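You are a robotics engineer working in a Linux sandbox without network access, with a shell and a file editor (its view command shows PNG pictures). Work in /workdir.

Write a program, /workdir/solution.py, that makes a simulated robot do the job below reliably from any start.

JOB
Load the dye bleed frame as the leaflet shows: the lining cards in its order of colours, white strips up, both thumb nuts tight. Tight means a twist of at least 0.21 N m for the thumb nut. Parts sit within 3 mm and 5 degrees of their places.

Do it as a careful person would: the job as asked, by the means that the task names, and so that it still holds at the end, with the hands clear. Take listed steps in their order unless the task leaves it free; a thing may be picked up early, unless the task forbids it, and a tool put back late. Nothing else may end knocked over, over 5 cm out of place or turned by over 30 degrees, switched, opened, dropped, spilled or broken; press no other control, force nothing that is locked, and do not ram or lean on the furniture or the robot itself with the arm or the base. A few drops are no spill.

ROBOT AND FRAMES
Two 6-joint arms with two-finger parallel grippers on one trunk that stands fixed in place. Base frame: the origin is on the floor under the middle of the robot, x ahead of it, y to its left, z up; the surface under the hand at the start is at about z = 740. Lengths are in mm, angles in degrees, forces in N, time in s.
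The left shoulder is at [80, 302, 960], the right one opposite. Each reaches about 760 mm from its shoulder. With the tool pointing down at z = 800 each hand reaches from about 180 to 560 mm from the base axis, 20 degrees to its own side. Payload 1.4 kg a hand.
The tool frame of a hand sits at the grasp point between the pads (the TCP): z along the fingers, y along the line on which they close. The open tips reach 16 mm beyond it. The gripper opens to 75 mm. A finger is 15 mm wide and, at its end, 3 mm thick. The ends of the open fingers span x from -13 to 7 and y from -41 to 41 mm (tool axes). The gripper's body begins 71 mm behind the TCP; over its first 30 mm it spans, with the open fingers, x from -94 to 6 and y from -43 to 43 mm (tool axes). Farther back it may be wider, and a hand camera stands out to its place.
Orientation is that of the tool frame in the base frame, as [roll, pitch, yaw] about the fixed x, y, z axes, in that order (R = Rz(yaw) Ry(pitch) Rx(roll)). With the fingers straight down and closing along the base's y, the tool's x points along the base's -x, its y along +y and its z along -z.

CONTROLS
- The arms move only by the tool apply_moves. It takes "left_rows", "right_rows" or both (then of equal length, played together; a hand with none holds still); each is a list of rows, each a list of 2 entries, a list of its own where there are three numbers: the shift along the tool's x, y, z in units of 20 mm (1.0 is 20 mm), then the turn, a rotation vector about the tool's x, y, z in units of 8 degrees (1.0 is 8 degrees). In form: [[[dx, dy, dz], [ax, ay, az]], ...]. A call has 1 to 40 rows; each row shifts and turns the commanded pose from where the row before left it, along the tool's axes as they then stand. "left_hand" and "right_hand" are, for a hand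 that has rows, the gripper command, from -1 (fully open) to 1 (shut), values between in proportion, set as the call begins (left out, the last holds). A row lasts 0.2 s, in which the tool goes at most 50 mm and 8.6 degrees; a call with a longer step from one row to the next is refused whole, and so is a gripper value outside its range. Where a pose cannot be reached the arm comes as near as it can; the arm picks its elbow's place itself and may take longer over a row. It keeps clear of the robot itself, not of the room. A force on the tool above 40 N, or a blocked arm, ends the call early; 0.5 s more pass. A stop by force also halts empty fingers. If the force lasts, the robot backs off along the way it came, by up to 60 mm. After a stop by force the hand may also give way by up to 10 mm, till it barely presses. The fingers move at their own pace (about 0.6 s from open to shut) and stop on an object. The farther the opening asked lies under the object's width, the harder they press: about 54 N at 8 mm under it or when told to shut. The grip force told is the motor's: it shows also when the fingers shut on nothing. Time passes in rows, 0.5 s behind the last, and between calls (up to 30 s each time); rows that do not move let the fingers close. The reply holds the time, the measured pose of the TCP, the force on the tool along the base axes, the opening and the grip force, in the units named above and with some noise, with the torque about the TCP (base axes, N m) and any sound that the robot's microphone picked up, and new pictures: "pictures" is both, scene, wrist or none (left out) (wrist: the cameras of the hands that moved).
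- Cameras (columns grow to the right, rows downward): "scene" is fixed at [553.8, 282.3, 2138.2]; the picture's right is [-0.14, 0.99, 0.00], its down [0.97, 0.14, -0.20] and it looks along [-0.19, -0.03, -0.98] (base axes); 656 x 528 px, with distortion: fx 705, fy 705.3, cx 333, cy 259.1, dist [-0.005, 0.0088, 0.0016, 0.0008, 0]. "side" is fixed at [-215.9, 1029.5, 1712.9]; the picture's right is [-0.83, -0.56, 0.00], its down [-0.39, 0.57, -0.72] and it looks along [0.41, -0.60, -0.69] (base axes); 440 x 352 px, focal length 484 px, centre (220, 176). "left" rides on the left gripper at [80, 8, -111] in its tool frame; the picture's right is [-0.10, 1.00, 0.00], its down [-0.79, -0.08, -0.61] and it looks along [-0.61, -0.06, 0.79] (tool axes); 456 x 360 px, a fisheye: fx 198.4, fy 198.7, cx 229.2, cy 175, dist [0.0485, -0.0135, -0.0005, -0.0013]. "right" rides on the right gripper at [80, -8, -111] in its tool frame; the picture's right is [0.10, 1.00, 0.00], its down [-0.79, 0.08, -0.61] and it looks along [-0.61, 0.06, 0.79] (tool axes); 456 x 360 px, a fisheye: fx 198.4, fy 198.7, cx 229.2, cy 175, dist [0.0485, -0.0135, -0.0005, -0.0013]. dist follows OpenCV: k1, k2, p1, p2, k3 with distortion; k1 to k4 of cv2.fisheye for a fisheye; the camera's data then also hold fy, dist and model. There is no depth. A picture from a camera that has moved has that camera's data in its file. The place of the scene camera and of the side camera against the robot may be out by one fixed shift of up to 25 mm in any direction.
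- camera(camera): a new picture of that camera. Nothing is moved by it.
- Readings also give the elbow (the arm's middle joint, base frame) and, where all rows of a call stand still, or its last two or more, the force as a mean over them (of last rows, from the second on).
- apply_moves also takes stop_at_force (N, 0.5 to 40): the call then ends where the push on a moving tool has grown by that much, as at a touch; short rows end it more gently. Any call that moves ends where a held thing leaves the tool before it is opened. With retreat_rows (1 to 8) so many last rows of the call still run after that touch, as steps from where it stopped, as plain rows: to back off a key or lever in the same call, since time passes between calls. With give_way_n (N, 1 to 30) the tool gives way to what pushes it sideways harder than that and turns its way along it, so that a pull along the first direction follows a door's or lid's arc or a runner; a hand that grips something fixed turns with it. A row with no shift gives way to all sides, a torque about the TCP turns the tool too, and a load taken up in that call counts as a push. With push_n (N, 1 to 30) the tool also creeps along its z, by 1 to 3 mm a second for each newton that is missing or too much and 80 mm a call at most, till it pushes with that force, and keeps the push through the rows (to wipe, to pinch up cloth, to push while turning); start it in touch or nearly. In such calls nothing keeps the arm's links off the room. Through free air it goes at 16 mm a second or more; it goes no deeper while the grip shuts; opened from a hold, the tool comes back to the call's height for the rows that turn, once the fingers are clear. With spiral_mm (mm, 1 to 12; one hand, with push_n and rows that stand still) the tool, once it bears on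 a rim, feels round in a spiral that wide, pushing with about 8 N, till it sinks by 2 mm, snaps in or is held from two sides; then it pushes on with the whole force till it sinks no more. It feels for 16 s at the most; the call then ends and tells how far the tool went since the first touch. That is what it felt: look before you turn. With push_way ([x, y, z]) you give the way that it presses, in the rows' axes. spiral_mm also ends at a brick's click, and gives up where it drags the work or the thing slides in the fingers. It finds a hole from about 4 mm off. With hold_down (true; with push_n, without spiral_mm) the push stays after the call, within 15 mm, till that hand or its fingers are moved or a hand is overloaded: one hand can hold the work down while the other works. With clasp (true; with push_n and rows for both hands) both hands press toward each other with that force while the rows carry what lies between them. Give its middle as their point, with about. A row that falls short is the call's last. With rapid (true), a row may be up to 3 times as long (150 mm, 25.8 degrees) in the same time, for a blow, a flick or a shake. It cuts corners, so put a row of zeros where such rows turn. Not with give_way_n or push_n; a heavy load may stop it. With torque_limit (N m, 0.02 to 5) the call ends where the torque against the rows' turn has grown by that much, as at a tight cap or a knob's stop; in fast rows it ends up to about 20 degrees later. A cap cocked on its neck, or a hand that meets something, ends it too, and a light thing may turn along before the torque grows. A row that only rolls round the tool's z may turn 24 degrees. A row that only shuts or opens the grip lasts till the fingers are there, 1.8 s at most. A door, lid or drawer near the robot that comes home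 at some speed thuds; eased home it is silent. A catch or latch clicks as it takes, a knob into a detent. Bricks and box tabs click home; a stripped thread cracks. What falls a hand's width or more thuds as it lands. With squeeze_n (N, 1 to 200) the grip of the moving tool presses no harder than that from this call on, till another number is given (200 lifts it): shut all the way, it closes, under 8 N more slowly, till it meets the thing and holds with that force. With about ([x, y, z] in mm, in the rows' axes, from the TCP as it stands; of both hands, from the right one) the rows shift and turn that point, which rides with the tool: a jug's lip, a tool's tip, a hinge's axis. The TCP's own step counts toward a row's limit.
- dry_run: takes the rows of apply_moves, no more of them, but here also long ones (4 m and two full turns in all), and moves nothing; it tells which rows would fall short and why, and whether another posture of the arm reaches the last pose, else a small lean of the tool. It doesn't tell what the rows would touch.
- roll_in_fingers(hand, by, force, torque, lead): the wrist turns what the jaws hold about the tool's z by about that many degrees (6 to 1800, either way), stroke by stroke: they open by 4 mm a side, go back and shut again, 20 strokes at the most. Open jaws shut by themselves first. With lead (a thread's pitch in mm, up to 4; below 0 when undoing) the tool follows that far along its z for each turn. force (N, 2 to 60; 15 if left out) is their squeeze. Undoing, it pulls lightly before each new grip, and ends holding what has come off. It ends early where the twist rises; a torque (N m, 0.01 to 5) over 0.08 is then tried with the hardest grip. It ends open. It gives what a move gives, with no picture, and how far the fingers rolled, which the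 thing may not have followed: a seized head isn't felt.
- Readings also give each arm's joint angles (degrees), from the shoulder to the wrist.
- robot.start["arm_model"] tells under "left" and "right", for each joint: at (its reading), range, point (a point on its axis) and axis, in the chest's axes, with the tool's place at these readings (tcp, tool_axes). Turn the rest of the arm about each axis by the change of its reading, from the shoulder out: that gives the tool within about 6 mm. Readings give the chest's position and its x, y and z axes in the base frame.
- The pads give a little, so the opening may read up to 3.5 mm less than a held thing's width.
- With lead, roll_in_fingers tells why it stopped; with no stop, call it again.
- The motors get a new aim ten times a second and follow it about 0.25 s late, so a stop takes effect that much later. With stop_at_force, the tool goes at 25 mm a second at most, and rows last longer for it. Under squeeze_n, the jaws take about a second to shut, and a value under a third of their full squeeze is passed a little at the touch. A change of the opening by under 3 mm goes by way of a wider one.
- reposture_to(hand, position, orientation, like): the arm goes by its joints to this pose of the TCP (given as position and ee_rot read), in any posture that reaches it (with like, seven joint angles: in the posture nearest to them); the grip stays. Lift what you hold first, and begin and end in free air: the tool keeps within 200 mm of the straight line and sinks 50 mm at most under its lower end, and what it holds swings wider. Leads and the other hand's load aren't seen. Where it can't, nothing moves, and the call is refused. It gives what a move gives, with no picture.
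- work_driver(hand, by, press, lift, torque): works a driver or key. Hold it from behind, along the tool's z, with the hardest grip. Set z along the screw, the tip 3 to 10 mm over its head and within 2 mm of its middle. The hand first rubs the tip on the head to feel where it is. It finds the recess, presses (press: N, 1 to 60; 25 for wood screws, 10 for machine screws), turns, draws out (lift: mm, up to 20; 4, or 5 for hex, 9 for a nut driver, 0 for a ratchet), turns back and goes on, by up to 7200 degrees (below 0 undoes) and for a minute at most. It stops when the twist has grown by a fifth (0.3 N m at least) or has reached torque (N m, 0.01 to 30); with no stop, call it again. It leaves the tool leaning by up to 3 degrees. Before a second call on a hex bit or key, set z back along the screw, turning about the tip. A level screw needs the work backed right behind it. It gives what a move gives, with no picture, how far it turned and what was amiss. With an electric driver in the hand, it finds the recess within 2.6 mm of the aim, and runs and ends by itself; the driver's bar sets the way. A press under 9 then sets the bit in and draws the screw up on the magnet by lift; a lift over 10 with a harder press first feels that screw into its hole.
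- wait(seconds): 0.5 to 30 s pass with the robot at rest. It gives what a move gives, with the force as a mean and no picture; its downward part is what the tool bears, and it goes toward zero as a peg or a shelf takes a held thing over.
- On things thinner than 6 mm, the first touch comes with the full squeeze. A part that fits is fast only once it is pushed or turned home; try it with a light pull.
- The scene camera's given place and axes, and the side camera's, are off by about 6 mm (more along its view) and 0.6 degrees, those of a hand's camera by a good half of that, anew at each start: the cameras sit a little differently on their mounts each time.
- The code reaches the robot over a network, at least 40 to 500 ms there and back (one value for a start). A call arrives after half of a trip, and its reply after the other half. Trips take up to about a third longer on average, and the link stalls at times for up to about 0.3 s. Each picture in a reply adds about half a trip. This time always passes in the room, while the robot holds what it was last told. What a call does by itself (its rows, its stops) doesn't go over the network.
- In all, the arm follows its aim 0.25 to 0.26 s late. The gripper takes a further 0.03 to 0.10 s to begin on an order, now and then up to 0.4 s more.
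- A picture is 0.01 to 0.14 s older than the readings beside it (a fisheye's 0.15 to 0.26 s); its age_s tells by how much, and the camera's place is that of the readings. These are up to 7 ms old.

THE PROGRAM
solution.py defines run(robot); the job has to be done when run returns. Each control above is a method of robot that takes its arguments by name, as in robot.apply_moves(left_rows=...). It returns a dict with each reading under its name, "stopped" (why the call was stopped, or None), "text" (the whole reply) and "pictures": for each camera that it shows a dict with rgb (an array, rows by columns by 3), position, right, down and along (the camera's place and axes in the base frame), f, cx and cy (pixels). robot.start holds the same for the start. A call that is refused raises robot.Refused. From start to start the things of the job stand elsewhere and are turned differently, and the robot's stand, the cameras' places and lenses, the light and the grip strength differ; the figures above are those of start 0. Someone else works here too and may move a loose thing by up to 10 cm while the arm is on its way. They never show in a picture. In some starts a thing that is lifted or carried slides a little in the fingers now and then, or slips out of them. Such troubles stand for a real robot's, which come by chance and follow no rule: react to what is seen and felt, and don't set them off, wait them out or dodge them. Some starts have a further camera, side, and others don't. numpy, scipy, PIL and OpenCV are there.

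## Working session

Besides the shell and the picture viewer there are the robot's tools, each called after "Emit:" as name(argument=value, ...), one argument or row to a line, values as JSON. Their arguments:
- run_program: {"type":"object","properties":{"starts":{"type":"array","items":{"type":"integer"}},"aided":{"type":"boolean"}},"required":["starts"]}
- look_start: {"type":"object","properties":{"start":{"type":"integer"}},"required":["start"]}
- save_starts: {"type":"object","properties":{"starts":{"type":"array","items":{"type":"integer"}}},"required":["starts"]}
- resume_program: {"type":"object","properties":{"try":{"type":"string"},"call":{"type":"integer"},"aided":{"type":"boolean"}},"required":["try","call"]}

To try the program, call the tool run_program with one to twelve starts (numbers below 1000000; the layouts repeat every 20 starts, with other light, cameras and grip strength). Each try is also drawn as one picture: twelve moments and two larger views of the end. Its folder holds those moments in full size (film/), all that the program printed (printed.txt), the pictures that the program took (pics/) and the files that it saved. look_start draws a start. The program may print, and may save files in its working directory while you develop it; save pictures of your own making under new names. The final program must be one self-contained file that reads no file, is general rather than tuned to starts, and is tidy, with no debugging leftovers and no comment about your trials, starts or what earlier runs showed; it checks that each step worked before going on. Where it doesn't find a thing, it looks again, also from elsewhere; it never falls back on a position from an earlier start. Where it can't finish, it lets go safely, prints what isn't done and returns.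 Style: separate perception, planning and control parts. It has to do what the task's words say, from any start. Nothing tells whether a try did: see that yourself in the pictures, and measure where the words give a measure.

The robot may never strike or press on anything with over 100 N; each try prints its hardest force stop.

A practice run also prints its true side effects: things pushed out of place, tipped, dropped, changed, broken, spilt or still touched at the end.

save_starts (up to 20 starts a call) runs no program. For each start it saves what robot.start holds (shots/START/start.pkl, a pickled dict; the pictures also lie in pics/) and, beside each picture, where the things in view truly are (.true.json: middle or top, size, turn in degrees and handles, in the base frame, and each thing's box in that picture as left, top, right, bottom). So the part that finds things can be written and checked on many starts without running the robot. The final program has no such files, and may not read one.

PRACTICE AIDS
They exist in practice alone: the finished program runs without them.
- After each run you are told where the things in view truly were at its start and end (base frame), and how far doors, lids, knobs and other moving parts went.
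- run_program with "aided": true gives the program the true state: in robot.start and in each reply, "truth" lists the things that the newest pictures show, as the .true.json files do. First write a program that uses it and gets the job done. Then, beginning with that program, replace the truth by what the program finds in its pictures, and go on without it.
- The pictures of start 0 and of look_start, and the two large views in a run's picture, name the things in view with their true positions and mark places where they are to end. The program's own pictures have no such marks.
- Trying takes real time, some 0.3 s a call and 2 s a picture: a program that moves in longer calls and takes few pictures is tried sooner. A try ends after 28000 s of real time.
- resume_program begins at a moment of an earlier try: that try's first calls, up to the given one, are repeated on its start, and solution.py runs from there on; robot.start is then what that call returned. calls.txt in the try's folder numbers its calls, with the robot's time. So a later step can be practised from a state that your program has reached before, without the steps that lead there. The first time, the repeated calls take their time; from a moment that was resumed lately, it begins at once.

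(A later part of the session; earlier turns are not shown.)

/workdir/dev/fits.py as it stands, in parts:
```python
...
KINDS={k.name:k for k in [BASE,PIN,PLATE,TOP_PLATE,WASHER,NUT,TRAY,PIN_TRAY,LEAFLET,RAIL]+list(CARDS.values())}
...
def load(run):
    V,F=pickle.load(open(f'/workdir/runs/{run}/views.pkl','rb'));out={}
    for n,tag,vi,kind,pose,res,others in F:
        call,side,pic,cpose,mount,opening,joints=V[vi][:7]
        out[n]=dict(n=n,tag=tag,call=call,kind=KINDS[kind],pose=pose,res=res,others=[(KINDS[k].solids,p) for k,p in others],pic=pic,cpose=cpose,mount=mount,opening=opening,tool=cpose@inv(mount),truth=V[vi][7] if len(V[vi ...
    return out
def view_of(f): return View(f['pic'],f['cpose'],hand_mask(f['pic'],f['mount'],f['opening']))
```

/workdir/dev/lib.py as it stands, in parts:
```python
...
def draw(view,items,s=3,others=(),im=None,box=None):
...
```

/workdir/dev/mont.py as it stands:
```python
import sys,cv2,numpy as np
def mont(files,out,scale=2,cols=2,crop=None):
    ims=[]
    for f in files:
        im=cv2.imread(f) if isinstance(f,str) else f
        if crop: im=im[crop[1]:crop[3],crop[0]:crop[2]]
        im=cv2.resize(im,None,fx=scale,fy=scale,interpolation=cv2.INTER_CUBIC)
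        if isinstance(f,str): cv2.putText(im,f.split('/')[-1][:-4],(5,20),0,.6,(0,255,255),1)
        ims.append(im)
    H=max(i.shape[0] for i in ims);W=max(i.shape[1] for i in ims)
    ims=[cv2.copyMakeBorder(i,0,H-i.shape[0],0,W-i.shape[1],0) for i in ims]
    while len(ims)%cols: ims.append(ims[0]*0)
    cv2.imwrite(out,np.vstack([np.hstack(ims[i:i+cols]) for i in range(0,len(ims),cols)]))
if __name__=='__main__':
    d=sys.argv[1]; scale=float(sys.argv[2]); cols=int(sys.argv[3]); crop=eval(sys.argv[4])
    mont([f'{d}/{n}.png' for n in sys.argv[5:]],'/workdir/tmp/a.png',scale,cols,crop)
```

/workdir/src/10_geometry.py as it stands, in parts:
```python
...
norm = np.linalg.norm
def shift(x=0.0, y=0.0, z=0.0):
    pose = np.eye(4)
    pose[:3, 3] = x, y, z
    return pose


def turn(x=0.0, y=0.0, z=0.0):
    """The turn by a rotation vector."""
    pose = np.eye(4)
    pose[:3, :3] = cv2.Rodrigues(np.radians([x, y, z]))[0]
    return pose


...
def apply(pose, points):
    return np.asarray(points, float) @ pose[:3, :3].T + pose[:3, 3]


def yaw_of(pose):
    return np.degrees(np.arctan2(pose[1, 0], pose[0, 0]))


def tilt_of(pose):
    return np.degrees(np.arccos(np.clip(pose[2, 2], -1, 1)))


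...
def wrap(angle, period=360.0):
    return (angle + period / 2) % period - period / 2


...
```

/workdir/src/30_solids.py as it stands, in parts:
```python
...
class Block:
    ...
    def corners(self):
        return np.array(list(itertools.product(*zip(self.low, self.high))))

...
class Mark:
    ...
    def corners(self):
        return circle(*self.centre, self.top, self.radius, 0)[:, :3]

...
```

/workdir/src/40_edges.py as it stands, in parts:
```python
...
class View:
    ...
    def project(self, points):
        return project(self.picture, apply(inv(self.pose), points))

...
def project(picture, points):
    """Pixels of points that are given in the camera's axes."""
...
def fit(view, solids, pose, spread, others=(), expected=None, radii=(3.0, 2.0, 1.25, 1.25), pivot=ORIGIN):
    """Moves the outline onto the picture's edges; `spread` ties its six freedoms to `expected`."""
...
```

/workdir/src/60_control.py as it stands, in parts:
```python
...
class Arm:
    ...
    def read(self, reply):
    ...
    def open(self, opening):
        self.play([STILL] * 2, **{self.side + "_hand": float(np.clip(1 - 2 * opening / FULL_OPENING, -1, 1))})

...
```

```bash
cd /workdir && cat src/70*.py; cat dev/trace.py
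```

```text
# ======================================================================================
# Control: the job, step by step.
# ======================================================================================

AIM_BIASES = (0.0, 0.0, 0.0, 1.2, -1.2, 2.4, -2.4, 0.0)
CALIBRATION_LOOKS = [(0, 10, 150), (60, 10, 125), (-60, 10, 125), (0, 0, 110), (0, 30, 125)]
TIGHT_TWIST, RISING_TWIST = 0.48, 0.17
MOST_TRIES = 6


class Job:
    def __init__(self, robot):
        self.robot, self.world = robot, World()
        self.arms = [Arm(robot, side) for side in ("left", "right")]
        self.scene, self.scene_error = None, np.eye(4)

    # ---- getting about

    def go(self, arm, joints):
        for other in self.arms:
            if other is not arm:
                self.park(other)
        self.travel(arm, joints)

    def travel(self, arm, joints):
        arm.follow(plan_route(arm, joints, arm.spheres(), Obstacles(self.world.shapes())))

    def park(self, arm):
        if np.abs(arm.joints - PARKED).max() > 5:
            self.travel(arm, PARKED)
        if not arm.aim_known:
            arm.take_aim()

    def look_at(self, arm, target, yaw, lean, distance):
        joints = viewpoint(arm, target, yaw, lean, distance, Obstacles(self.world.shapes()))
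        if joints is None:
            return None
        self.go(arm, joints)
        return arm.look()

    @property
    def builder(self):
        return min(self.arms, key=lambda arm: distance_from(arm, self.world.base.pose))

    # ---- looking round

    def survey(self):
        for arm in self.arms:
            self.park(arm)
        picture = self.robot.camera(camera="scene")["pictures"]["scene"]
        self.scene = View(picture, camera_pose(picture) @ self.scene_error)
        self.world.survey(self.scene)

    def calibrate(self, arm):
        """Finds the arm's errors from several looks at the big things near it."""
        world, calibration, first = self.world, arm.calibration, not any(one.calibration.done for one in self.arms)
        things = sorted(world.trays, key=lambda tray: distance_from(arm, tray.pose) + 150 * (tray.kind is PIN_TRAY))
        things = [world.base] * (arm is self.builder) + things
        expected = {thing: thing.pose for thing in things if thing is things[0] or distance_from(arm, thing.pose) < 620}
        looks = [(things[0], look) for look in CALIBRATION_LOOKS] + [(thing, (0, 0, 150)) for thing in list(expected)[1:]]
        calibration.sightings, poses = [], {}
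        arm.open(FULL_OPENING)
        for thing, (yaw, lean, distance) in looks:
            view = self.look_at(arm, thing.pose[:3, 3] + 15 * UP, yaw, lean, distance + 0.25 * (thing.kind.width - 96))
            if view:
                calibration.see_fingers(view.picture, arm.opening)
                found = world.sight(view, thing, len(calibration.sightings) < 2 or thing not in poses)
                if found:
                    calibration.add(thing, arm.joints, view, found)
                    if abs(wrap(yaw_of(found.pose) - yaw_of(expected[thing]))) > 90:
                        expected[thing] = expected[thing] @ turn(z=180)
                    poses = calibration.refine(expected, 25 if first else 5)
                    for one, pose in poses.items():
                        world.move(one, pose)
        if len(calibration.sightings) < 4:
            raise Trouble(f"the {arm.side} arm's looks do not agree")
        calibration.done = True
        if first:
            error = camera_error(self.scene, expected, poses)
            self.scene_error = self.scene_error @ error
            self.scene = View(self.scene.picture, self.scene.pose @ error)
            world.survey(self.scene)

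    def ready(self, arm):
        if not arm.calibration.done:
            self.calibrate(arm)
        return arm

    def read_order(self):
        arm, pose = self.ready(self.builder), self.world.leaflet.pose
        for lean, distance in ((50, 230), (40, 270), (58, 200)):
            outward = np.degrees(np.arctan2(*(pose[:2, 3] - mirrored(arm.side, shift(*SHOULDER))[:2, 3])[::-1]))
            view = self.look_at(arm, apply(pose, [26, 0, 0]), -outward, lean, distance)
            colours = view and read_leaflet(view, pose)
            if colours:
                return colours
        colours = read_leaflet(self.scene, pose)
        if not colours:
            raise Trouble("the leaflet cannot be read")
        return colours

    def find(self, arm, thing, doubt):
        """Looks where a loose part lies; tells how much higher it seems than what it rests on."""
        found = self.world.locate(arm.look(), thing, doubt)
        if not found:
            raise Trouble(f"the {thing.kind.name} is not where it was")
        height = height_of(thing.pose) if thing.kind is PIN else self.world.support(thing.kind, found.pose)
        thing.pose = levelled(found.pose, height)
        return height_of(found.pose) - height

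    # ---- picking up and putting down

    def close_on(self, arm, thing, grasp, sag):
        tool, rise = grasp.tool(thing, self.world)
        tool = shift(z=sag) @ tool
        arm.glide(shift(z=4) @ tool, 5)
        arm.settle(tool, ORIGIN, LOOSE, 4, tries=5)
        depth = height_of(tool) - 3 * (rise > 0)
        for _ in range(3):
            arm.dip(ORIGIN, depth)
            if rise > 0 or abs(height_of(arm.pose) - depth) < 1.3:
                break
        arm.shut(HANDLING[thing.kind].squeeze)
        if not arm.holds(thing.kind):
            raise Trouble(f"the fingers missed the {thing.kind.name}")

    def pick_up(self, arm, thing, onward):
        kind, world = thing.kind, self.world
        for doubt in (30, 10, 10):
            _, grasp = plan_grasp(arm, thing, world, onward)
            if not grasp:
                raise Trouble(f"the {kind.name} cannot be gripped")
            planned = grasp.tool(thing, world)[0]
            self.go(arm, raised(arm, arm.calibration.joints(planned), 45))
            if abs(arm.opening - opening_for(kind)) > 1.5:
                arm.open(opening_for(kind))
            sag = self.find(arm, thing, doubt)
            tool = shift(z=sag) @ grasp.tool(thing, world)[0]
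            if norm((tool - planned)[:3, 3]) < 12 and joint_margin(arm.calibration.joints(shift(z=18) @ tool)) > 1:
                break
        arm.glide(shift(z=18) @ tool)
        sag = self.find(arm, thing, 5)
        self.close_on(arm, thing, grasp, sag)
        held = inv(arm.pose) @ shift(z=sag) @ thing.pose @ turn(z=grasp.yaw)
        arm.load = Thing(kind, shift(y=-apply(held, (HANDLING[kind].tips + 4) * UP)[1]) @ held)
        world.take(thing)
        arm.rise(34 if kind is PIN else 24, 5)
        arm.watch_load(arm.look(), clear=True)

    def put_down(self, arm, places):
        """Lays the held part at the best of some resting places."""
        kind, held = arm.load.kind, arm.load.pose
        _, plan = plan_rest(arm, kind, held, places, Obstacles(self.world.shapes()))
        if not plan:
            raise Trouble(f"there is no room for the {kind.name}")
        seat, placement = plan
        self.go(arm, arm.calibration.joints(shift(z=15 + placement.drop) @ seat @ placement.attitude @ inv(held)))
        arm.watch_load(arm.look(), clear=True)
        tool = seat @ placement.attitude @ inv(arm.load.pose)
        arm.glide(shift(z=5) @ tool, 5)
        arm.settle(tool, arm.load.pose[:3, 3], 1.5 * LOOSE, 5, tries=3)
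        arm.dip(arm.load.pose[:3, 3], height_of(seat) - 1.5)
        self.world.loose.append(Thing(kind, levelled(arm.load_shape[1], height_of(seat))))
        arm.let_go()
        arm.rise(25)

    def draw_nearer(self, arm, tray, thing):
        """Draws a tray a little toward the arm by one of its rails."""
        world = self.world
        view = self.look_at(arm, tray.pose[:3, 3], 0, 5, 150)
        found = view and world.locate(view, tray, 25)
        if found:
            world.move(tray, levelled(found.pose, 0.0))
            _, plan = plan_drawing(arm, tray, thing, world)
            if plan:
                rail, grasp, draw = plan
                arm.open(opening_for(RAIL))
                self.go(arm, arm.calibration.joints(shift(z=20) @ grasp.tool(rail, world)[0]))
                found = world.locate(arm.look(), tray, 5) or found
                rail.pose = levelled(found.pose, 0.0) @ inv(tray.pose) @ rail.pose
                self.close_on(arm, rail, grasp, height_of(found.pose))
                start = arm.pose
                world.drawn_trays.append(tray.pose[:2, 3])
                arm.glide(draw @ start, 4, in_touch=True)
                arm.open(opening_for(RAIL))
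                world.move(tray, levelled(arm.pose @ inv(start) @ tray.pose, 0.0))
                arm.rise(25)

    def fetch(self, slot):
        """Gets a part for the slot into the building hand, by way of a better place if need be."""
        world, builder = self.world, self.ready(self.builder)
        thing = self.nearest(slot.kind)
        onward = filling_cost(builder, slot, world)
        easiest = min(onward(held) for _, _, held in grips_for(slot.kind, True))
        if plan_grasp(builder, thing, world, onward)[0] > easiest + 3.2:
            nearer = self.ready(min(self.arms, key=lambda arm: distance_from(arm, thing.pose)))
            tray = world.drawable_tray(thing)
            if tray and plan_grasp(nearer, thing, world)[0] > 3.2:
                self.draw_nearer(nearer, tray, thing)
            if plan_grasp(builder, thing, world, onward)[0] > easiest + 3.5:
                cost, carrier, resting, places = min(
                    (plan_relay(arm, builder, thing, world, onward) for arm in self.arms if arm.calibration.done),
                    key=lambda plan: plan[0])
                if cost < np.inf:
                    self.pick_up(carrier, thing, resting)
                    self.put_down(carrier, places)
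                    thing = world.loose[-1]
        self.pick_up(builder, thing, onward)
        return builder

    def nearest(self, kind):
        things = [thing for thing in self.world.loose if thing.kind is kind]
        if not things:
            raise Trouble(f"no {kind.name} is to be seen")
        return min(things, key=lambda thing: distance_from(self.builder, thing.pose))

    # ---- building

    def fill(self, slot):
        arm = self.fetch(slot)
        for bias in AIM_BIASES:
            insertion = self.approach(arm, slot, bias * slot.kind.is_round)
            if insertion.lead_down():
                break
            insertion.withdraw()
        else:
            raise Trouble(f"the {slot.kind.name} does not go in")
        if slot.kind is NUT:
            self.screw_down(arm, slot, insertion.deck)
        else:
            insertion.release()
        self.check_seat(arm, slot)
        self.world.built.append((slot.kind, slot.seat))

    def approach(self, arm, slot, bias):
        """Brings the held part over its slot, planning anew if the base or the part has moved."""
        world = self.world
        for _ in range(4):
            _, placement = plan_filling(arm, slot, arm.load.pose, world, Obstacles(world.shapes()))
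            if not placement:
                break
            insertion = Insertion(world, arm, slot, placement, bias)
            planned = insertion.tool(insertion.clear_height)
            self.go(arm, raised(arm, arm.calibration.joints(planned), 27 if slot.kind is PIN else 12))
            insertion.watch(120, clear=True)
            now = insertion.tool(insertion.clear_height)
            if norm(as_step(inv(planned) @ now)) < 10 and joint_margin(arm.calibration.joints(now)) > 1:
                return insertion
        raise Trouble(f"the {slot.kind.name} cannot be put in as it is held")

    def check_seat(self, arm, slot):
        view = arm.look()
        deck = self.world.locate_base(view, 5)
        seat = deck @ slot.seat
        found = fit_seated(view, slot.kind, seat, self.world.posts(deck) + [(BASE.solids, deck)] * (slot.kind is PIN))
        miss = as_step(inv(seat) @ along_sight(view, found.pose, max(height_of(seat), height_of(found.pose))))
        if found.support < 0.4 or np.abs(miss[:3]).max() > 3.5 or norm(miss[3:5]) > 5:
            raise Trouble(f"the {slot.kind.name} does not sit right")

    def screw_down(self, arm, slot, deck):
        """Turns the nut stroke by stroke until it resists twice running at its seat."""
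        axis, held = deck @ shift(*slot.seat[:2, 3]), arm.load.pose
        yaw, height = yaw_of(inv(axis) @ arm.load_shape[1]), (inv(axis) @ arm.load_shape[1])[2, 3]
        start, end = plan_stroke(arm, axis @ shift(z=height), held, yaw)
        start, resisted = min(start, max(end + 200, yaw)), 0

        def tool(angle, press=0.0):
            return axis @ shift(z=height - press) @ turn(z=angle) @ inv(held)

        def swing(first, last, press):
            angles = np.linspace(first, last, int(abs(last - first) / 7.5) + 2)[1:]
            arm.follow([arm.calibration.joints(tool(angle, press)) for angle in angles], in_touch=True)

        for _ in range(60):
            began, twist = yaw, RISING_TWIST * resisted
            while yaw > end and twist < TIGHT_TWIST:
                step = 2.5 if twist >= RISING_TWIST else 10.0 if height < slot.seat[2, 3] + 3.6 else 100.0
                swing(yaw, max(end, yaw - step), 2.0)
                yaw, twist = max(end, yaw - step), arm.twist()
            resisted = (twist >= TIGHT_TWIST) * (1 + (resisted > 0 and began - yaw < 12))
            swing(yaw + 2 * (twist > RISING_TWIST), yaw + 2 * (twist > RISING_TWIST), 0.0)
            arm.load = None
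            arm.open(opening_for(NUT))
            if resisted > 1:
                return arm.rise(22)
            held = inv(grip_on(NUT, 180 - tilt_of(held)))
            swing(yaw, start, 0.0)
            yaw, view = start, arm.look()
            found = fit_seated(view, NUT, axis @ shift(z=height - 2), self.world.posts(deck))
            if found.support < 0.4:
                raise Trouble("the thumb nut is not on its stud")
            height = (inv(axis) @ found.pose)[2, 3]
            axis = shift(*(found.pose - axis)[:2, 3]) @ axis
            arm.settle(tool(yaw), held[:3, 3], LOOSE, tries=4)
            arm.shut(HANDLING[NUT].squeeze)
            if not arm.holds(NUT):
                raise Trouble("the fingers missed the thumb nut")
        raise Trouble("the thumb nut does not get tight")

    # ---- the whole

    def make_safe(self):
        """Puts down what the hands hold and lifts them clear."""
        for arm in self.arms:
            if np.abs(arm.joints - PARKED).max() > 5:
                if arm.load and not arm.holds(arm.load.kind):
                    arm.load = None
                if not arm.load and arm.opening < 60:
                    arm.open(arm.opening + 12)
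                arm.rise(max(20.0, STUD_TOP + 30 - height_of(arm.pose)))
                if not arm.aim_known:
                    arm.take_aim()
                if arm.load:
                    self.put_down(arm, resting_places(arm.load.kind, self.world, arm, arm, lambda held: 0.0))

    def persist(self, step):
        """Does a step; after trouble, looks at the whole bench again and tries anew."""
        for attempt in range(MOST_TRIES):
            try:
                if attempt or not self.scene:
                    self.make_safe()
                    self.survey()
                return step()
            except (Trouble, self.robot.Refused) as trouble:
                print(f"Trouble: {trouble}.")
        raise Trouble("nothing helped")

    def run(self):
        slots = None
        try:
            slots = assembly(self.persist(self.read_order))
            for slot in slots:
                self.persist(functools.partial(self.fill, slot))
            print("The frame is loaded and both thumb nuts are tight.")
        except Trouble:
            left = [slot.kind.name for slot in slots[len(self.world.built):]] if slots else ["every part"]
            print("Not done:", ", ".join(left))
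            self.make_safe()
        for arm in self.arms:
            self.park(arm)


def run(robot):
    Job(robot).run()


# ---- development tracing
import time,traceback,pickle,os
np.set_printoptions(precision=2,suppress=True,linewidth=220)
OUT=open('out.txt','w');CLOCK=[0,0];JOB=[None];NP=[0];LAST=[None]
def say(*a): print('%6.1f #%d'%tuple(CLOCK),*a,file=OUT,flush=True)
def keep(view,items,tag,others=()):
    s=2;im=cv2.resize(view.rgb[:,:,::-1],None,fx=s,fy=s,interpolation=cv2.INTER_CUBIC)
    for solids,pose in items:
        o=visible_outline(view,solids,pose,[x for x in list(items)+list(others) if x[1] is not pose])
        for (u,v) in view.project(apply(pose,o[:,:3])): cv2.circle(im,(int(((u+.5)*s-.5)*4),int(((v+.5)*s-.5)*4)),2,(0,0,255),-1,cv2.LINE_AA,2)
    NP[0]+=1;n='v%03d_%s.jpg'%(NP[0],tag.replace(' ','')[:12]);cv2.imwrite(n,im[:520] if im.shape[0]<800 else im);return n[:4]
def wrapf(owner,name,after=None,before=None):
    f=owner[name] if isinstance(owner,dict) else getattr(owner,name)
    def g(*a,**k):
        if before: before(*a,**k)
        r=f(*a,**k)
        if after: after(r,*a,**k)
        return r
    if isinstance(owner,dict): owner[name]=g
    else: setattr(owner,name,g)
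G=globals()
def _read(r,s,reply):
    CLOCK[0]=max(CLOCK[0],reply['t']);CLOCK[1]+=reply is not s.robot.start
    t=reply.get('text','');i=t.find('chest axes');t=t[t.find(']]',i)+2:].strip() if i>=0 else ''
    t=' '.join(l for l in t.split('\n') if 'picture' not in l and l.strip())
    if t and reply is not s.robot.start: say('  TEXT',t[:200])
    if norm(s.force)>22: say('  FORCE',s.force)
    if CLOCK[0]>2300: raise Stop()
wrapf(Arm,'read',_read)
VIEWS=[]
def _look(r,s): LAST[0]=r;VIEWS.append((CLOCK[1],s.side,r.picture,r.pose,s.calibration.mount,s.opening,s.joints,s.reply.get('truth')))
wrapf(Arm,'look',_look)
FITS=[]
def _fit(tag):
    def after(r,view,kind,pose,*a,**k):
        if view.rgb.shape[0]>400: return
        others=list([x for x in a if isinstance(x,(list,tuple))][0])
        if tag=='held':
            if r[1]: say('    SLID from sup %.2f ev %.0f'%(r[0].support,r[0].evidence))
            r=r[1] or r[0]
        say('   ',tag,kind.name,as_step(inv(pose)@r.pose),'sup %.2f ev %.0f z %.1f'%(r.support,r.evidence,height_of(r.pose)),keep(view,[(kind.solids,r.pose)],tag+kind.name,others))
        FITS.append((NP[0],tag,len(VIEWS)-1,kind.name,pose,r.pose,[(([k_ for k_,v in KINDS.items() if v.solids is s]+['shanks'])[0],p) for s,p in others]))
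    return after
KINDS={k.name:k for k in [BASE,PIN,PLATE,TOP_PLATE,WASHER,NUT,TRAY,PIN_TRAY,LEAFLET,RAIL]+list(CARDS.values())}
for n in('fit_level','fit_held','fit_seated'): wrapf(G,n,_fit(n[4:]))
wrapf(World,'sight',lambda r,w,view,thing,rough:say('sight',thing.kind.name,*((as_step(inv(thing.pose)@r.pose),'%.2f'%r.support) if r else ['NONE']),keep(view,[(thing.kind.solids,r.pose if r else thing.pose)],'sight',w.shapes_near(thing))))
wrapf(Calibration,'solve',lambda r,c,*a:say('  cal',c.side,c.offsets,'misfit %.1f'%r[1].max(),as_step(inv(camera_mount(c.side))@c.mount),len(c.mount_steps)))
wrapf(G,'camera_error',lambda r,*a:say('scene error',as_step(r)))
wrapf(World,'survey',lambda r,w,v:say('survey',[(t.kind.name[:5],)+tuple(int(x) for x in t.pose[:3,3]-[0,0,740]) for t in [w.base]+w.trays+w.loose if t.kind is not PIN],keep(v,w.shapes(),'survey')))
wrapf(G,'read_leaflet',lambda r,v,p:say('leaflet',r,keep(v,[(LEAFLET.solids,p)],'leaflet')))
wrapf(Job,'fill',before=lambda j,s:(say('=== FILL',len(j.world.built),s.kind.name),snapshot(j)))
wrapf(Job,'pick_up',before=lambda j,a,t,o:say('pick',a.side,t.kind.name,t.pose[:3,3]))
wrapf(Job,'put_down',before=lambda j,a,p:say('put down',a.side,len(p)))
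wrapf(Job,'draw_nearer',before=lambda j,a,*p:say('draw',a.side))
wrapf(Insertion,'enter',before=lambda c,g:say(' enter',g.height,'tilt %.0f drop %.1f lean %.0f'%(tilt_of(c.placement.attitude),c.placement.drop,180-tilt_of(c.arm.load.pose))),after=lambda r,c,g:say('  passed' if r else '  CAUGHT',g.height,c.slot.kind.name))
wrapf(Insertion,'lower',lambda r,c:r or say('  NOT DOWN'))
def truth_of(c):
    T=c.arm.reply.get('truth') or [];T=T['things'] if isinstance(T,dict) else T
    b=[t for t in T if t['name']=='frame base']
    if not b: return ''
    b=b[0];yaw=yaw_of(c.deck)+wrap(b['yaw']-yaw_of(c.deck),180);B=lying(*b['centre'][:2],yaw);k=c.slot.kind
    mine=apply(c.part(),[0,0,k.face/2]);t=[(apply(inv(B),t['centre']),t) for t in T if k.name.split()[-1] in t['name'] and (k is TOP_PLATE)==('top' in t['name'])]
    if not t: return 'T none'
    p,t=min(t,key=lambda x:norm(x[0]-mine));return 'T-est %s tilt %s/%.0f'%((p-mine).round(1),t['tilt'],tilt_of(c.part()))+('' if k.is_round else ' dyaw %.1f'%wrap(t['yaw']-yaw-yaw_of(c.part()),180))
wrapf(Insertion,'watch',lambda r,c,*a,**k:say('      at',(c.part()[:3,3]-[*c.slot.seat[:2,3],0]).round(1),truth_of(c)))
def _shut(r,a,q): say('  shut %.1f'%a.opening,'tips',apply(a.pose,fingertips(a.opening))[:,2]-BENCH,a.force)
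wrapf(Arm,'shut',_shut)
wrapf(Arm,'settle',lambda r,a,goal,point,tol,hover=0,**k:say('    settle',r,a.aiming_miss(goal,point,hover)[0]))
wrapf(Insertion,'excess',lambda r,c,g:say('  excess %.1f'%r,c.arm.force))
wrapf(Arm,'let_go',before=lambda a:say('  let go at',as_step(inv(JOB[0].world.base.pose)@a.load_shape[1]),a.force))
wrapf(Arm,'twist',lambda r,a:say('      twist %.2f'%r,a.moment,a.force,'yaw %.1f'%yaw_of(a.pose)))
_Tinit=Trouble.__init__
NT=[0]
def _ti(s,*a):
    _Tinit(s,*a);say('!!! TROUBLE',*a);NT[0]+=1
    if NT[0]>MAXT: raise Stop()
MAXT=3
Trouble.__init__=_ti
def snapshot(j):
    w=j.world;T=lambda t:(t.kind.name,t.pose)
    pickle.dump(dict(call=CLOCK[1],arms=[dict(aim=a.aim,lead_up=a.lead_up,lead_down=a.lead_down,cal={k:v for k,v in a.calibration.__dict__.items() if k!='sightings'}) for a in j.arms],err=j.scene_error,
        outline=w.outline,leaflet=T(w.leaflet),base=T(w.base),trays=[T(t) for t in w.trays],loose=[T(t) for t in w.loose],built=[(k.name,s) for k,s in w.built],sockets=w.full_sockets,drawn=w.drawn_trays),open('snap%02d.pkl'%len(w.built),'wb'))
def restore(j,path):
    d=pickle.load(open(path,'rb'));w=j.world;T=lambda t:Thing(KINDS[t[0]],t[1])
    for a,s in zip(j.arms,d['arms']): a.calibration.__dict__.update(s.pop('cal'));a.__dict__.update(s)
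    j.scene_error=d['err'];w.outline=d['outline'];w.leaflet=T(d['leaflet']);w.base=T(d['base']);w.trays=[T(t) for t in d['trays']];w.loose=[T(t) for t in d['loose']];w.built=[(KINDS[k],s) for k,s in d['built']];w.full_sockets=d['sockets'];w.drawn_trays=d['drawn'];CLOCK[1]=d['call']
    j.scene=True;j.read_order=lambda:list(CARDS)
    full=assembly;n=len(w.built);fill=j.fill;j.fill=lambda s,c=[0]:None if [x.seat.tolist() for x in full(list(CARDS))].index(s.seat.tolist())<n else fill(s)
class Stop(Exception): pass
def run(robot):
    j=Job(robot);JOB[0]=j
    if RESUME: restore(j,RESUME)
    cam=robot.camera
    def _stop(j,s):
        if len(j.world.built)>=LIMIT: raise Stop()
    wrapf(Job,'fill',before=_stop);wrapf(Job,'survey',lambda *a:CLOCK.__setitem__(1,CLOCK[1]+1))
    try: j.run()
    except Stop: pass
    except Exception: say(traceback.format_exc())
    say('END built',len(j.world.built),'cpu %.0f'%time.process_time())
    pickle.dump((VIEWS,FITS),open('views.pkl','wb'))
    print('\n'*1500)
```

```bash
cd /workdir && cat dev/fits.py dev/v.py dev/ed.py dev/lib.py; ls runs | tail -30; ls runs/019_start11 | head -20; du -sh runs; df -h . | tail -1
```

```text
exec(open('/workdir/dev/lib.py').read())
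KINDS={k.name:k for k in [BASE,PIN,PLATE,TOP_PLATE,WASHER,NUT,TRAY,PIN_TRAY,LEAFLET,RAIL]+list(CARDS.values())}
KINDS['shanks']=Kind('shanks',SHANKS,0,0)
def load(run):
    V,F=pickle.load(open(f'/workdir/runs/{run}/views.pkl','rb'));out={}
    for n,tag,vi,kind,pose,res,others in F:
        call,side,pic,cpose,mount,opening,joints=V[vi][:7]
        out[n]=dict(n=n,tag=tag,call=call,kind=KINDS[kind],pose=pose,res=res,others=[(KINDS[k].solids,p) for k,p in others],pic=pic,cpose=cpose,mount=mount,opening=opening,tool=cpose@inv(mount),truth=V[vi][7] if len(V[vi])>7 else None)
    return out
def view_of(f): return View(f['pic'],f['cpose'],hand_mask(f['pic'],f['mount'],f['opening']))
import cv2,glob,numpy as np,sys,os
# v.py RUN x0,y0,x1,y1 scale cols n n n
run=sys.argv[1];box=eval(sys.argv[2]);s=float(sys.argv[3]);cols=int(sys.argv[4]);ims=[]
for n in sys.argv[5:]:
    f=sorted(glob.glob(f'/workdir/runs/{run}/v{int(n):03d}*'))[0];im=cv2.imread(f)
    if box: im=im[box[1]:box[3],box[0]:box[2]]
    im=cv2.resize(im,None,fx=s,fy=s,interpolation=cv2.INTER_AREA);cv2.putText(im,os.path.basename(f)[1:-4],(4,14),0,.45,(0,255,255),1);ims.append(im)
H=max(i.shape[0] for i in ims);W=max(i.shape[1] for i in ims)
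ims=[cv2.copyMakeBorder(i,0,H-i.shape[0],0,W-i.shape[1],0) for i in ims]
while len(ims)%cols: ims.append(ims[0]*0)
if os.path.exists('/workdir/tmp/a.png'): os.remove('/workdir/tmp/a.png')
cv2.imwrite('/workdir/tmp/a.png',np.vstack([np.hstack(ims[i:i+cols]) for i in range(0,len(ims),cols)]))
def sub(f,a,b):
    f='/workdir/src/'+f if '/' not in f else f
    s=open(f).read();assert s.count(a)==1,(f,s.count(a),a);open(f,'w').write(s.replace(a,b))
def between(f,a,b,new):
    f='/workdir/src/'+f if '/' not in f else f
    s=open(f).read();assert s.count(a)==1,(f,s.count(a),a);i=s.index(a);j=s.index(b,i+len(a)) if b else len(s);open(f,'w').write(s[:i]+new+s[j:])
import pickle,time,glob,json,sys
for f in sorted(glob.glob('/workdir/src/[1-7]*.py')): exec(compile(open(f).read(),f,'exec'))
np.set_printoptions(precision=2,suppress=True,linewidth=200)
sys.path.insert(0,'/workdir/dev')
from mont import mont
def rpose(s,h):
    P=shift(*s[h+'_position']);P[:3,:3]=Rotation.from_euler('xyz',s[h+'_ee_rot'],degrees=True).as_matrix();return P
def start(i): return pickle.load(open(f'/workdir/shots/{i}/start.pkl','rb'))
def draw(view,items,s=3,others=(),im=None,box=None):
    if im is None: im=cv2.resize(view.rgb[:,:,::-1],None,fx=s,fy=s,interpolation=cv2.INTER_CUBIC)
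    allp=[]
    for solids,pose in items:
        o=visible_outline(view,solids,pose,[x for x in list(items)+list(others) if x[1] is not pose])
        for (u,v),t in zip(view.project(apply(pose,o[:,:3])),o[:,6]):
            allp.append((u,v));cv2.circle(im,(int(round(((u+.5)*s-.5)*4)),int(round(((v+.5)*s-.5)*4))),3,{0:(0,0,255),1:(255,0,255),-1:(0,255,0)}[int(t)],-1,cv2.LINE_AA,2)
    if box is not None and allp:
        c=((np.min(allp,0)+np.max(allp,0))/2*s).astype(int);im=cv2.getRectSubPix(im,(box[0],box[1]),(float(c[0]),float(c[1])))
    return im
def campose(p):
    P=np.eye(4);P[:3,:]=np.c_[p['right'],p['down'],p['along'],p['position']];return P
def true_things(i):
    T={}
    for f in glob.glob(f'/workdir/shots/{i}/pics/*.true.json'):
        for t in json.load(open(f))['things']: T[(t['name'],)+tuple(np.round(t['centre']))]=t
    return list(T.values())
013_start60
014_start0
015_start20
016_start0
017_start0
017_start10
018_start0
018_start10
018_start15
018_start2
019_start0
019_start10
019_start11
019_start14
019_start15
019_start17
019_start18
019_start2
020_start1000
020_start1002
020_start1005
020_start1008
020_start1010
020_start1011
020_start1012
020_start1013
020_start1014
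020_start1015
020_start1017
020_start1018
calls.txt
film
film.png
out.txt
pics
printed.txt
snap00.pkl
snap01.pkl
snap02.pkl
snap03.pkl
snap04.pkl
snap05.pkl
snap06.pkl
snap07.pkl
snap08.pkl
snap09.pkl
snap10.pkl
snap11.pkl
snap12.pkl
snap13.pkl
3.2G	runs
/dev/vda        252G  4.9G   77G   6% /
```

```bash
cd /workdir && cat > dev/c1.py <<'EOF'
exec(open('/workdir/dev/fits.py').read())
import os
runs=sorted(r for r in os.listdir('runs') if r[:3] in('019','020'))
D=[]
for r in runs:
    try: F=load(r)
    except Exception as e: print(r,e);continue
    for n,f in F.items():
        f['run']=r
        f['kind']=f['kind'].name
        f['others']=[([k for k,v in KINDS.items() if v.solids is s][0],p) for s,p in f['others']]
        D.append(f)
import collections
print(collections.Counter((f['kind'].split()[-1] if 'top' not in f['kind'] else 'top',f['tag']) for f in D))
pickle.dump([f for f in D if 'card' in f['kind']],open('tmp/cards.pkl','wb'))
pickle.dump([f for f in D if f['kind']=='plate'],open('tmp/plates.pkl','wb'))
print(D[100]['truth'] if not isinstance(D[100]['truth'],list) else D[100]['truth'][:2])
EOF
python3 dev/c1.py; ls -la tmp/*.pkl
```

```text
Counter({('base', 'level'): 1214, ('pin', 'held'): 340, ('plate', 'held'): 338, ('card', 'held'): 192, ('pin', 'level'): 152, ('card', 'level'): 110, ('plate', 'level'): 105, ('pin', 'seated'): 67, ('nut', 'seated'): 39, ('washer', 'held'): 29, ('nut', 'held'): 29, ('top', 'held'): 15, ('plate', 'seated'): 14, ('card', 'seated'): 12, ('washer', 'level'): 10, ('nut', 'level'): 6, ('top', 'level'): 4, ('washer', 'seated'): 4, ('top', 'seated'): 2, ('tray', 'level'): 1})
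[{'name': 'frame base', 'centre': [476.0, 226.0, 783.0], 'size': [130.0, 96.0, 86.0], 'yaw': -42.0, 'tilt': 0, 'foot_top_z': [740.0, 826.0]}, {'name': 'red lining card', 'centre': [444.0, -92.0, 753.0], 'size': [75.0, 57.0, 3.0], 'yaw': -88.0, 'tilt': 0, 'foot_top_z': [752.0, 755.0]}]
-rw-r--r-- 1 agent agent     87395 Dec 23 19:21 tmp/A.pkl
-rw-r--r-- 1 agent agent     21581 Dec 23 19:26 tmp/cal0.pkl
-rw-r--r-- 1 agent agent     21581 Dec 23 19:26 tmp/cal10.pkl
-rw-r--r-- 1 agent agent     21581 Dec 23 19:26 tmp/cal2.pkl
-rw-r--r-- 1 agent agent 147486560 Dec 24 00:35 tmp/cards.pkl
-rw-r--r-- 1 agent agent      6602 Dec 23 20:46 tmp/leaf.pkl
-rw-r--r-- 1 agent agent 226970341 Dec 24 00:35 tmp/plates.pkl
-rw-r--r-- 1 agent agent     59062 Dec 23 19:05 tmp/poses.pkl
-rw-r--r-- 1 agent agent    154470 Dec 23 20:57 tmp/worlds.pkl
```

```bash
cd /workdir && cat > dev/c2.py <<'EOF'
exec(open('/workdir/dev/fits.py').read())
def get(name):
    D=pickle.load(open(f'/workdir/tmp/{name}.pkl','rb'))
    for f in D:
        f['kind']=KINDS[f['kind']];f['others']=[(KINDS[k].solids,p) for k,p in f['others']]
    return D
def tpose(t,face):
    return shift(*t['centre'])@turn(z=t['yaw'])@shift(z=-face/2)
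def nearest_truth(f):
    T=f['truth'] or [];T=T['things'] if isinstance(T,dict) else T
    key=f['kind'].name.split()[0]
    c=[t for t in T if key in t['name'] and ('top' in t['name'])==(key=='top')]
    if not c: return None
    t=min(c,key=lambda t:norm(np.array(t['centre'])-f['res'][:3,3]))
    return t if norm(np.array(t['centre'])-f['res'][:3,3])<30 else None
if __name__=='__main__':
    D=get('cards');L=[f for f in D if f['tag']=='level']
    for i,f in enumerate(L):
        t=nearest_truth(f)
        if t is None: print(i,f['run'],'none');continue
        v=view_of(f);r=fit(v,f['kind'].solids,f['res'],[.01]*6,f['others'],radii=(1.25,))
        e=apply(f['res'],[0,0,1.5])-t['centre']
        print(i,f['run'][4:],f['n'],f['kind'].name[:5],'sup %.2f'%r.support,e.round(1),'%.1f'%wrap(yaw_of(f['res'])-t['yaw'],180),'tilt %.1f'%tilt_of(f['res'])) if r.support<0.8 else None
EOF
python3 dev/c2.py
```

```text
1 start10 112 red c sup 0.67 [-4.4 -2.7  1.2] 0.1 tilt 1.5
4 start10 199 yello sup 0.70 [-5.7 -1.2  1.5] -0.3 tilt 0.2
5 start10 200 yello sup 0.72 [-5.7 -1.3  1.4] -0.3 tilt 0.2
6 start10 201 yello sup 0.69 [-5.   0.3  1.7] -0.3 tilt 0.5
7 start10 246 purpl sup 0.79 [-6.5 -2.2  3.4] -0.3 tilt 0.4
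9 start11 119 red c sup 0.80 [-5.9 -4.1  4.3] -0.0 tilt 0.7
11 start11 173 green sup 0.74 [-6.7 -3.8  2.8] 0.1 tilt 0.5
12 start11 174 green sup 0.74 [-6.7 -3.9  2.7] 0.1 tilt 0.5
13 start11 175 green sup 0.76 [-6.3 -2.9  2.9] -0.0 tilt 0.9
14 start11 218 yello sup 0.70 [-6.2 -4.5  1.1] -0.1 tilt 0.4
15 start11 219 yello sup 0.71 [-6.2 -4.5  1.1] -0.1 tilt 0.4
16 start11 220 yello sup 0.67 [-6.4 -4.3  1.4] -0.1 tilt 0.7
17 start11 277 purpl sup 0.80 [-6.6 -4.4  4.7] 0.1 tilt 0.9
23 start17 100 red c sup 0.80 [-11.7 -13.    3.2] -1.3 tilt 0.6
25 start17 158 green sup 0.78 [ -9.9 -10.8   2.7] -1.4 tilt 0.4
26 start17 159 green sup 0.73 [-8.5 -9.3  1.9] -1.1 tilt 0.4
27 start1000 72 red c sup 0.74 [-1.7  1.   3.2] -0.3 tilt 0.5
28 start1000 73 red c sup 0.74 [-1.7  1.   3.2] -0.3 tilt 0.6
29 start1000 74 red c sup 0.75 [-0.5  1.8  2.9] -0.1 tilt 0.7
30 start1000 97 green sup 0.78 [-2.4  0.8  1.6] -0.4 tilt 0.3
31 start1000 98 green sup 0.71 [-1.4  1.6  1.4] -0.3 tilt 0.2
32 start1000 121 yello sup 0.76 [-1.9 -0.1  0.2] -0.4 tilt 0.2
33 start1000 122 yello sup 0.72 [-0.9  1.1  0.4] -0.0 tilt 0.4
34 start1000 137 purpl sup 0.78 [-2.1  0.7  3.3] -0.3 tilt 0.5
35 start1000 138 purpl sup 0.78 [-1.1  1.8  3.2] -0.1 tilt 0.5
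36 start1002 70 red c sup 0.77 [ -3.3 -13.9   3. ] -0.6 tilt 1.9
37 start1002 71 red c sup 0.70 [  0.7 -15.5   1.3] -2.3 tilt 1.8
38 start1002 72 red c sup 0.59 [ -0.1 -16.4   0.9] -1.1 tilt 1.2
43 start1002 118 yello sup 0.70 [ -0.4 -10.    2.9] -0.8 tilt 0.6
44 start1002 119 yello sup 0.71 [-0.4 -9.9  3. ] -0.8 tilt 0.6
45 start1002 120 yello sup 0.73 [ 1.2 -8.2  2.8] -0.6 tilt 0.5
48 start1005 64 red c sup 0.65 [-3.5 -6.3  2.1] 3.2 tilt 1.8
49 start1005 65 red c sup 0.67 [-3.5 -6.9  1.8] 3.2 tilt 1.6
50 start1005 66 red c sup 0.60 [-4.  -6.7  2.7] 3.4 tilt 1.3
51 start1005 99 green sup 0.66 [-5.   1.2  4.4] 0.8 tilt 0.3
52 start1005 100 green sup 0.60 [-6.3 -1.7  1.2] 0.6 tilt 0.7
53 start1005 101 green sup 0.48 [-4.6 -3.9 -1.7] 1.4 tilt 0.5
54 start1005 103 green sup 0.66 [-4.6  1.8  4.9] 0.6 tilt 0.3
55 start1005 104 green sup 0.60 [-6.2 -1.7  1.1] 0.6 tilt 0.7
56 start1005 105 green sup 0.49 [-6.7 -5.5 -1.8] 1.2 tilt 0.8
57 start1005 107 green sup 0.58 [-6.5 -1.8  1.6] 0.5 tilt 0.8
58 start1005 108 green sup 0.58 [-4.9 -2.6  0.9] 0.9 tilt 0.9
59 start1005 109 green sup 0.53 [-4.3 -1.6  1.5] 1.3 tilt 0.4
60 start1005 111 green sup 0.58 [-5.8 -1.2  1.8] 1.4 tilt 0.7
61 start1005 112 green sup 0.56 [-6.1 -1.6  1.4] 1.1 tilt 0.6
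62 start1005 113 green sup 0.54 [-5.3 -2.   1.7] 1.2 tilt 0.5
69 start1008 112 yello sup 0.74 [-11.3  -7.8   1.5] -0.5 tilt 0.0
70 start1008 113 yello sup 0.71 [-11.   -7.4   1.7] -0.4 tilt 0.1
71 start1010 78 red c sup 0.74 [-1.5 -0.9  0. ] 0.1 tilt 1.3
72 start1010 79 red c sup 0.75 [-1.5 -0.9  0. ] 0.2 tilt 1.3
73 start1010 80 red c sup 0.80 [-0.6  2.   3. ] 0.1 tilt 0.4
74 start1010 97 green sup 0.75 [-2.6  3.   1.7] 0.0 tilt 0.2
75 start1010 98 green sup 0.72 [-1.6  4.2  1.9] 0.4 tilt 0.1
76 start1010 113 yello sup 0.70 [-2.2  2.7  1. ] 0.1 tilt 0.4
77 start1010 114 yello sup 0.73 [-2.1  1.5  0.4] 0.0 tilt 0.2
78 start1010 115 yello sup 0.69 [-1.7  3.8  1.1] 0.3 tilt 0.7
79 start1010 134 purpl sup 0.77 [-0.1  1.5  3.5] 0.2 tilt 0.2
80 start1010 135 purpl sup 0.74 [0.4 2.3 3. ] 0.3 tilt 0.4
85 start1012 103 yello sup 0.70 [-12.6 -10.4   1. ] -0.5 tilt 0.5
86 start1012 104 yello sup 0.69 [-12.6 -10.5   1. ] -0.5 tilt 0.6
87 start1012 105 yello sup 0.73 [-12.1  -9.4   0.6] -0.2 tilt 0.6
88 start1013 71 red c sup 0.65 [-5.3 -7.1  1.2] 1.4 tilt 1.6
89 start1013 72 red c sup 0.75 [-6.3 -4.   3.2] -0.6 tilt 1.7
90 start1013 73 red c sup 0.64 [-3.4 -4.9  2.3] 1.8 tilt 1.7
92 start1013 91 green sup 0.77 [-5.5 -0.1  4. ] -0.4 tilt 0.4
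93 start1013 114 yello sup 0.69 [-5.9  0.2  2.5] -0.6 tilt 0.6
94 start1013 115 yello sup 0.70 [-5.9  0.2  2.5] -0.6 tilt 0.6
95 start1013 116 yello sup 0.69 [-4.8  1.6  2.6] -0.5 tilt 0.5
96 start1013 141 purpl sup 0.74 [-7.  -4.4  3.6] -0.4 tilt 1.8
98 start1013 143 purpl sup 0.67 [-4.4 -5.4  2.1] 1.8 tilt 1.8
99 start1014 73 red c sup 0.75 [16.4 -2.7  4.1] 1.4 tilt 1.9
100 start1014 74 red c sup 0.61 [15.8 -5.9  2.2] 2.5 tilt 1.1
101 start1015 68 red c sup 0.74 [ 1.6 -0.2  2. ] -0.3 tilt 0.2
102 start1015 69 red c sup 0.72 [2.7 1.4 1.9] -0.1 tilt 0.4
103 start1015 84 green sup 0.73 [ 0.5 -0.2  0.8] -0.4 tilt 0.4
104 start1015 85 green sup 0.74 [ 0.5 -0.2  0.8] -0.4 tilt 0.4
105 start1015 86 green sup 0.66 [0.5 1.  0.9] 2.2 tilt 0.8
106 start1015 103 yello sup 0.77 [ 0.6 -0.7 -0.1] -0.3 tilt 0.2
107 start1015 104 yello sup 0.70 [ 0.7 -0.4  0.3] -0.2 tilt 0.3
108 start1015 121 purpl sup 0.75 [ 0.1 -0.7  2.1] -0.2 tilt 0.4
```

```bash
cd /workdir && cat > dev/c3.py <<'EOF'
exec(open('/workdir/dev/c2.py').read().split("if __name__")[0])
D=get(sys.argv[1]);L=[f for f in D if f['tag']==sys.argv[2]]
ims=[]
for i in map(int,sys.argv[4:]):
    f=L[i];v=view_of(f);s=4
    px=v.project(apply(f['res'],f['kind'].solids[0].corners()));c=(px.min(0)+px.max(0))/2
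    raw=cv2.resize(v.rgb[:,:,::-1],None,fx=s,fy=s,interpolation=cv2.INTER_CUBIC)
    im=draw(v,[(f['kind'].solids,f['res'])],s,f['others'],raw.copy()) if sys.argv[3]=='1' else raw
    ims.append(cv2.getRectSubPix(im,(600,480),(float(c[0]*s),float(c[1]*s))))
while len(ims)%2: ims.append(ims[0]*0)
cv2.imwrite('tmp/a.png',np.vstack([np.hstack(ims[i:i+2]) for i in range(0,len(ims),2)]))
EOF
python3 dev/c3.py cards level 1 38 53 6 105
```

```text
(no output)
```

View /workdir/tmp/a.png

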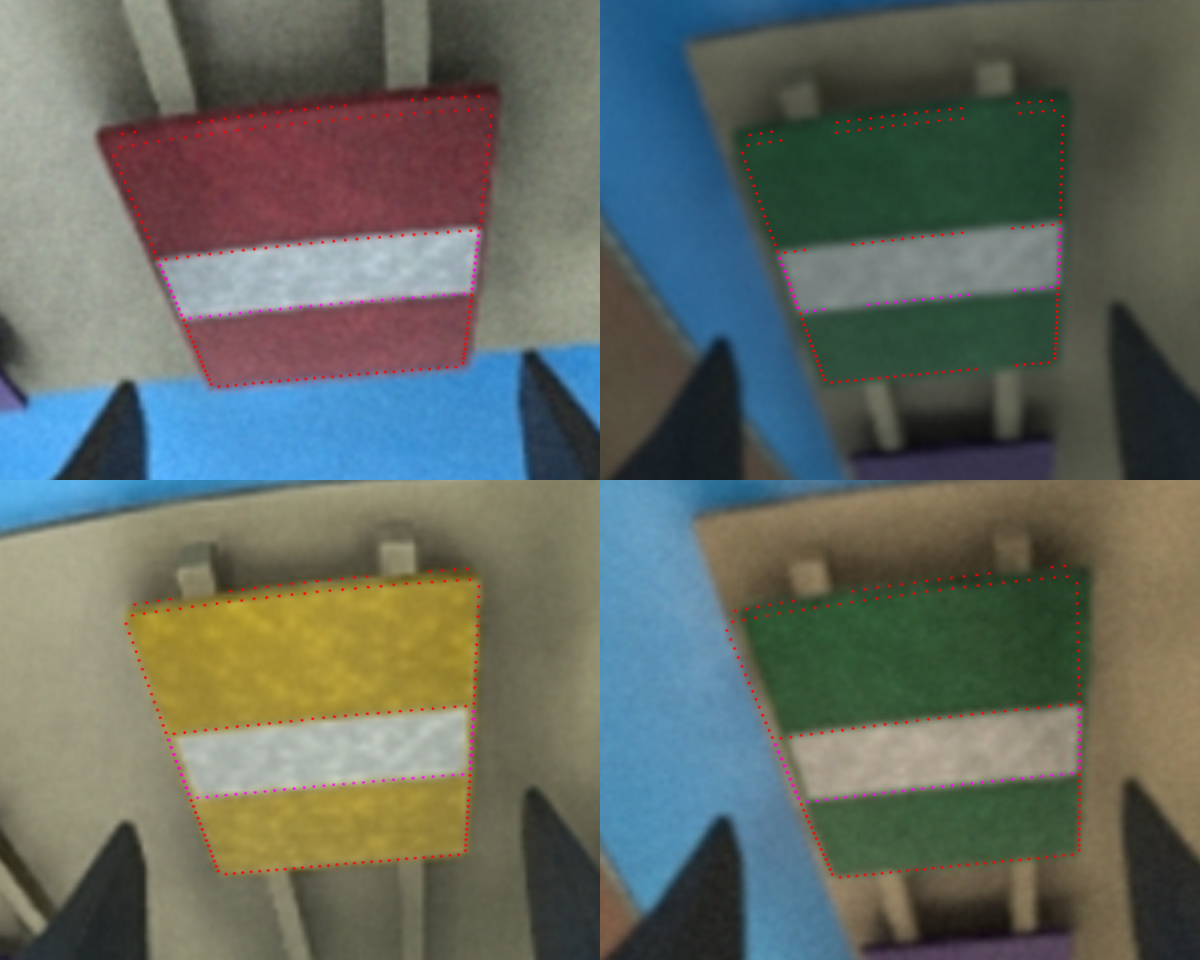

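```bash
cd /workdir && python3 - <<'EOF'
exec(open('/workdir/dev/c2.py').read().split("if __name__")[0])
D=get('plates');L=[f for f in D if f['tag']=='held']
print([(i,f['run'][9:]) for i,f in enumerate(L) if i==0 or L[i-1]['run']!=f['run']])
EOF
python3 dev/c3.py plates held 1 0 3 40 43
```

```text
[(0, '10'), (51, '11'), (128, '15'), (153, '17'), (185, '1000'), (202, '1002'), (216, '1005'), (229, '1008'), (235, '1010'), (292, '1011'), (294, '1012'), (301, '1013'), (320, '1014'), (324, '1015')]
```

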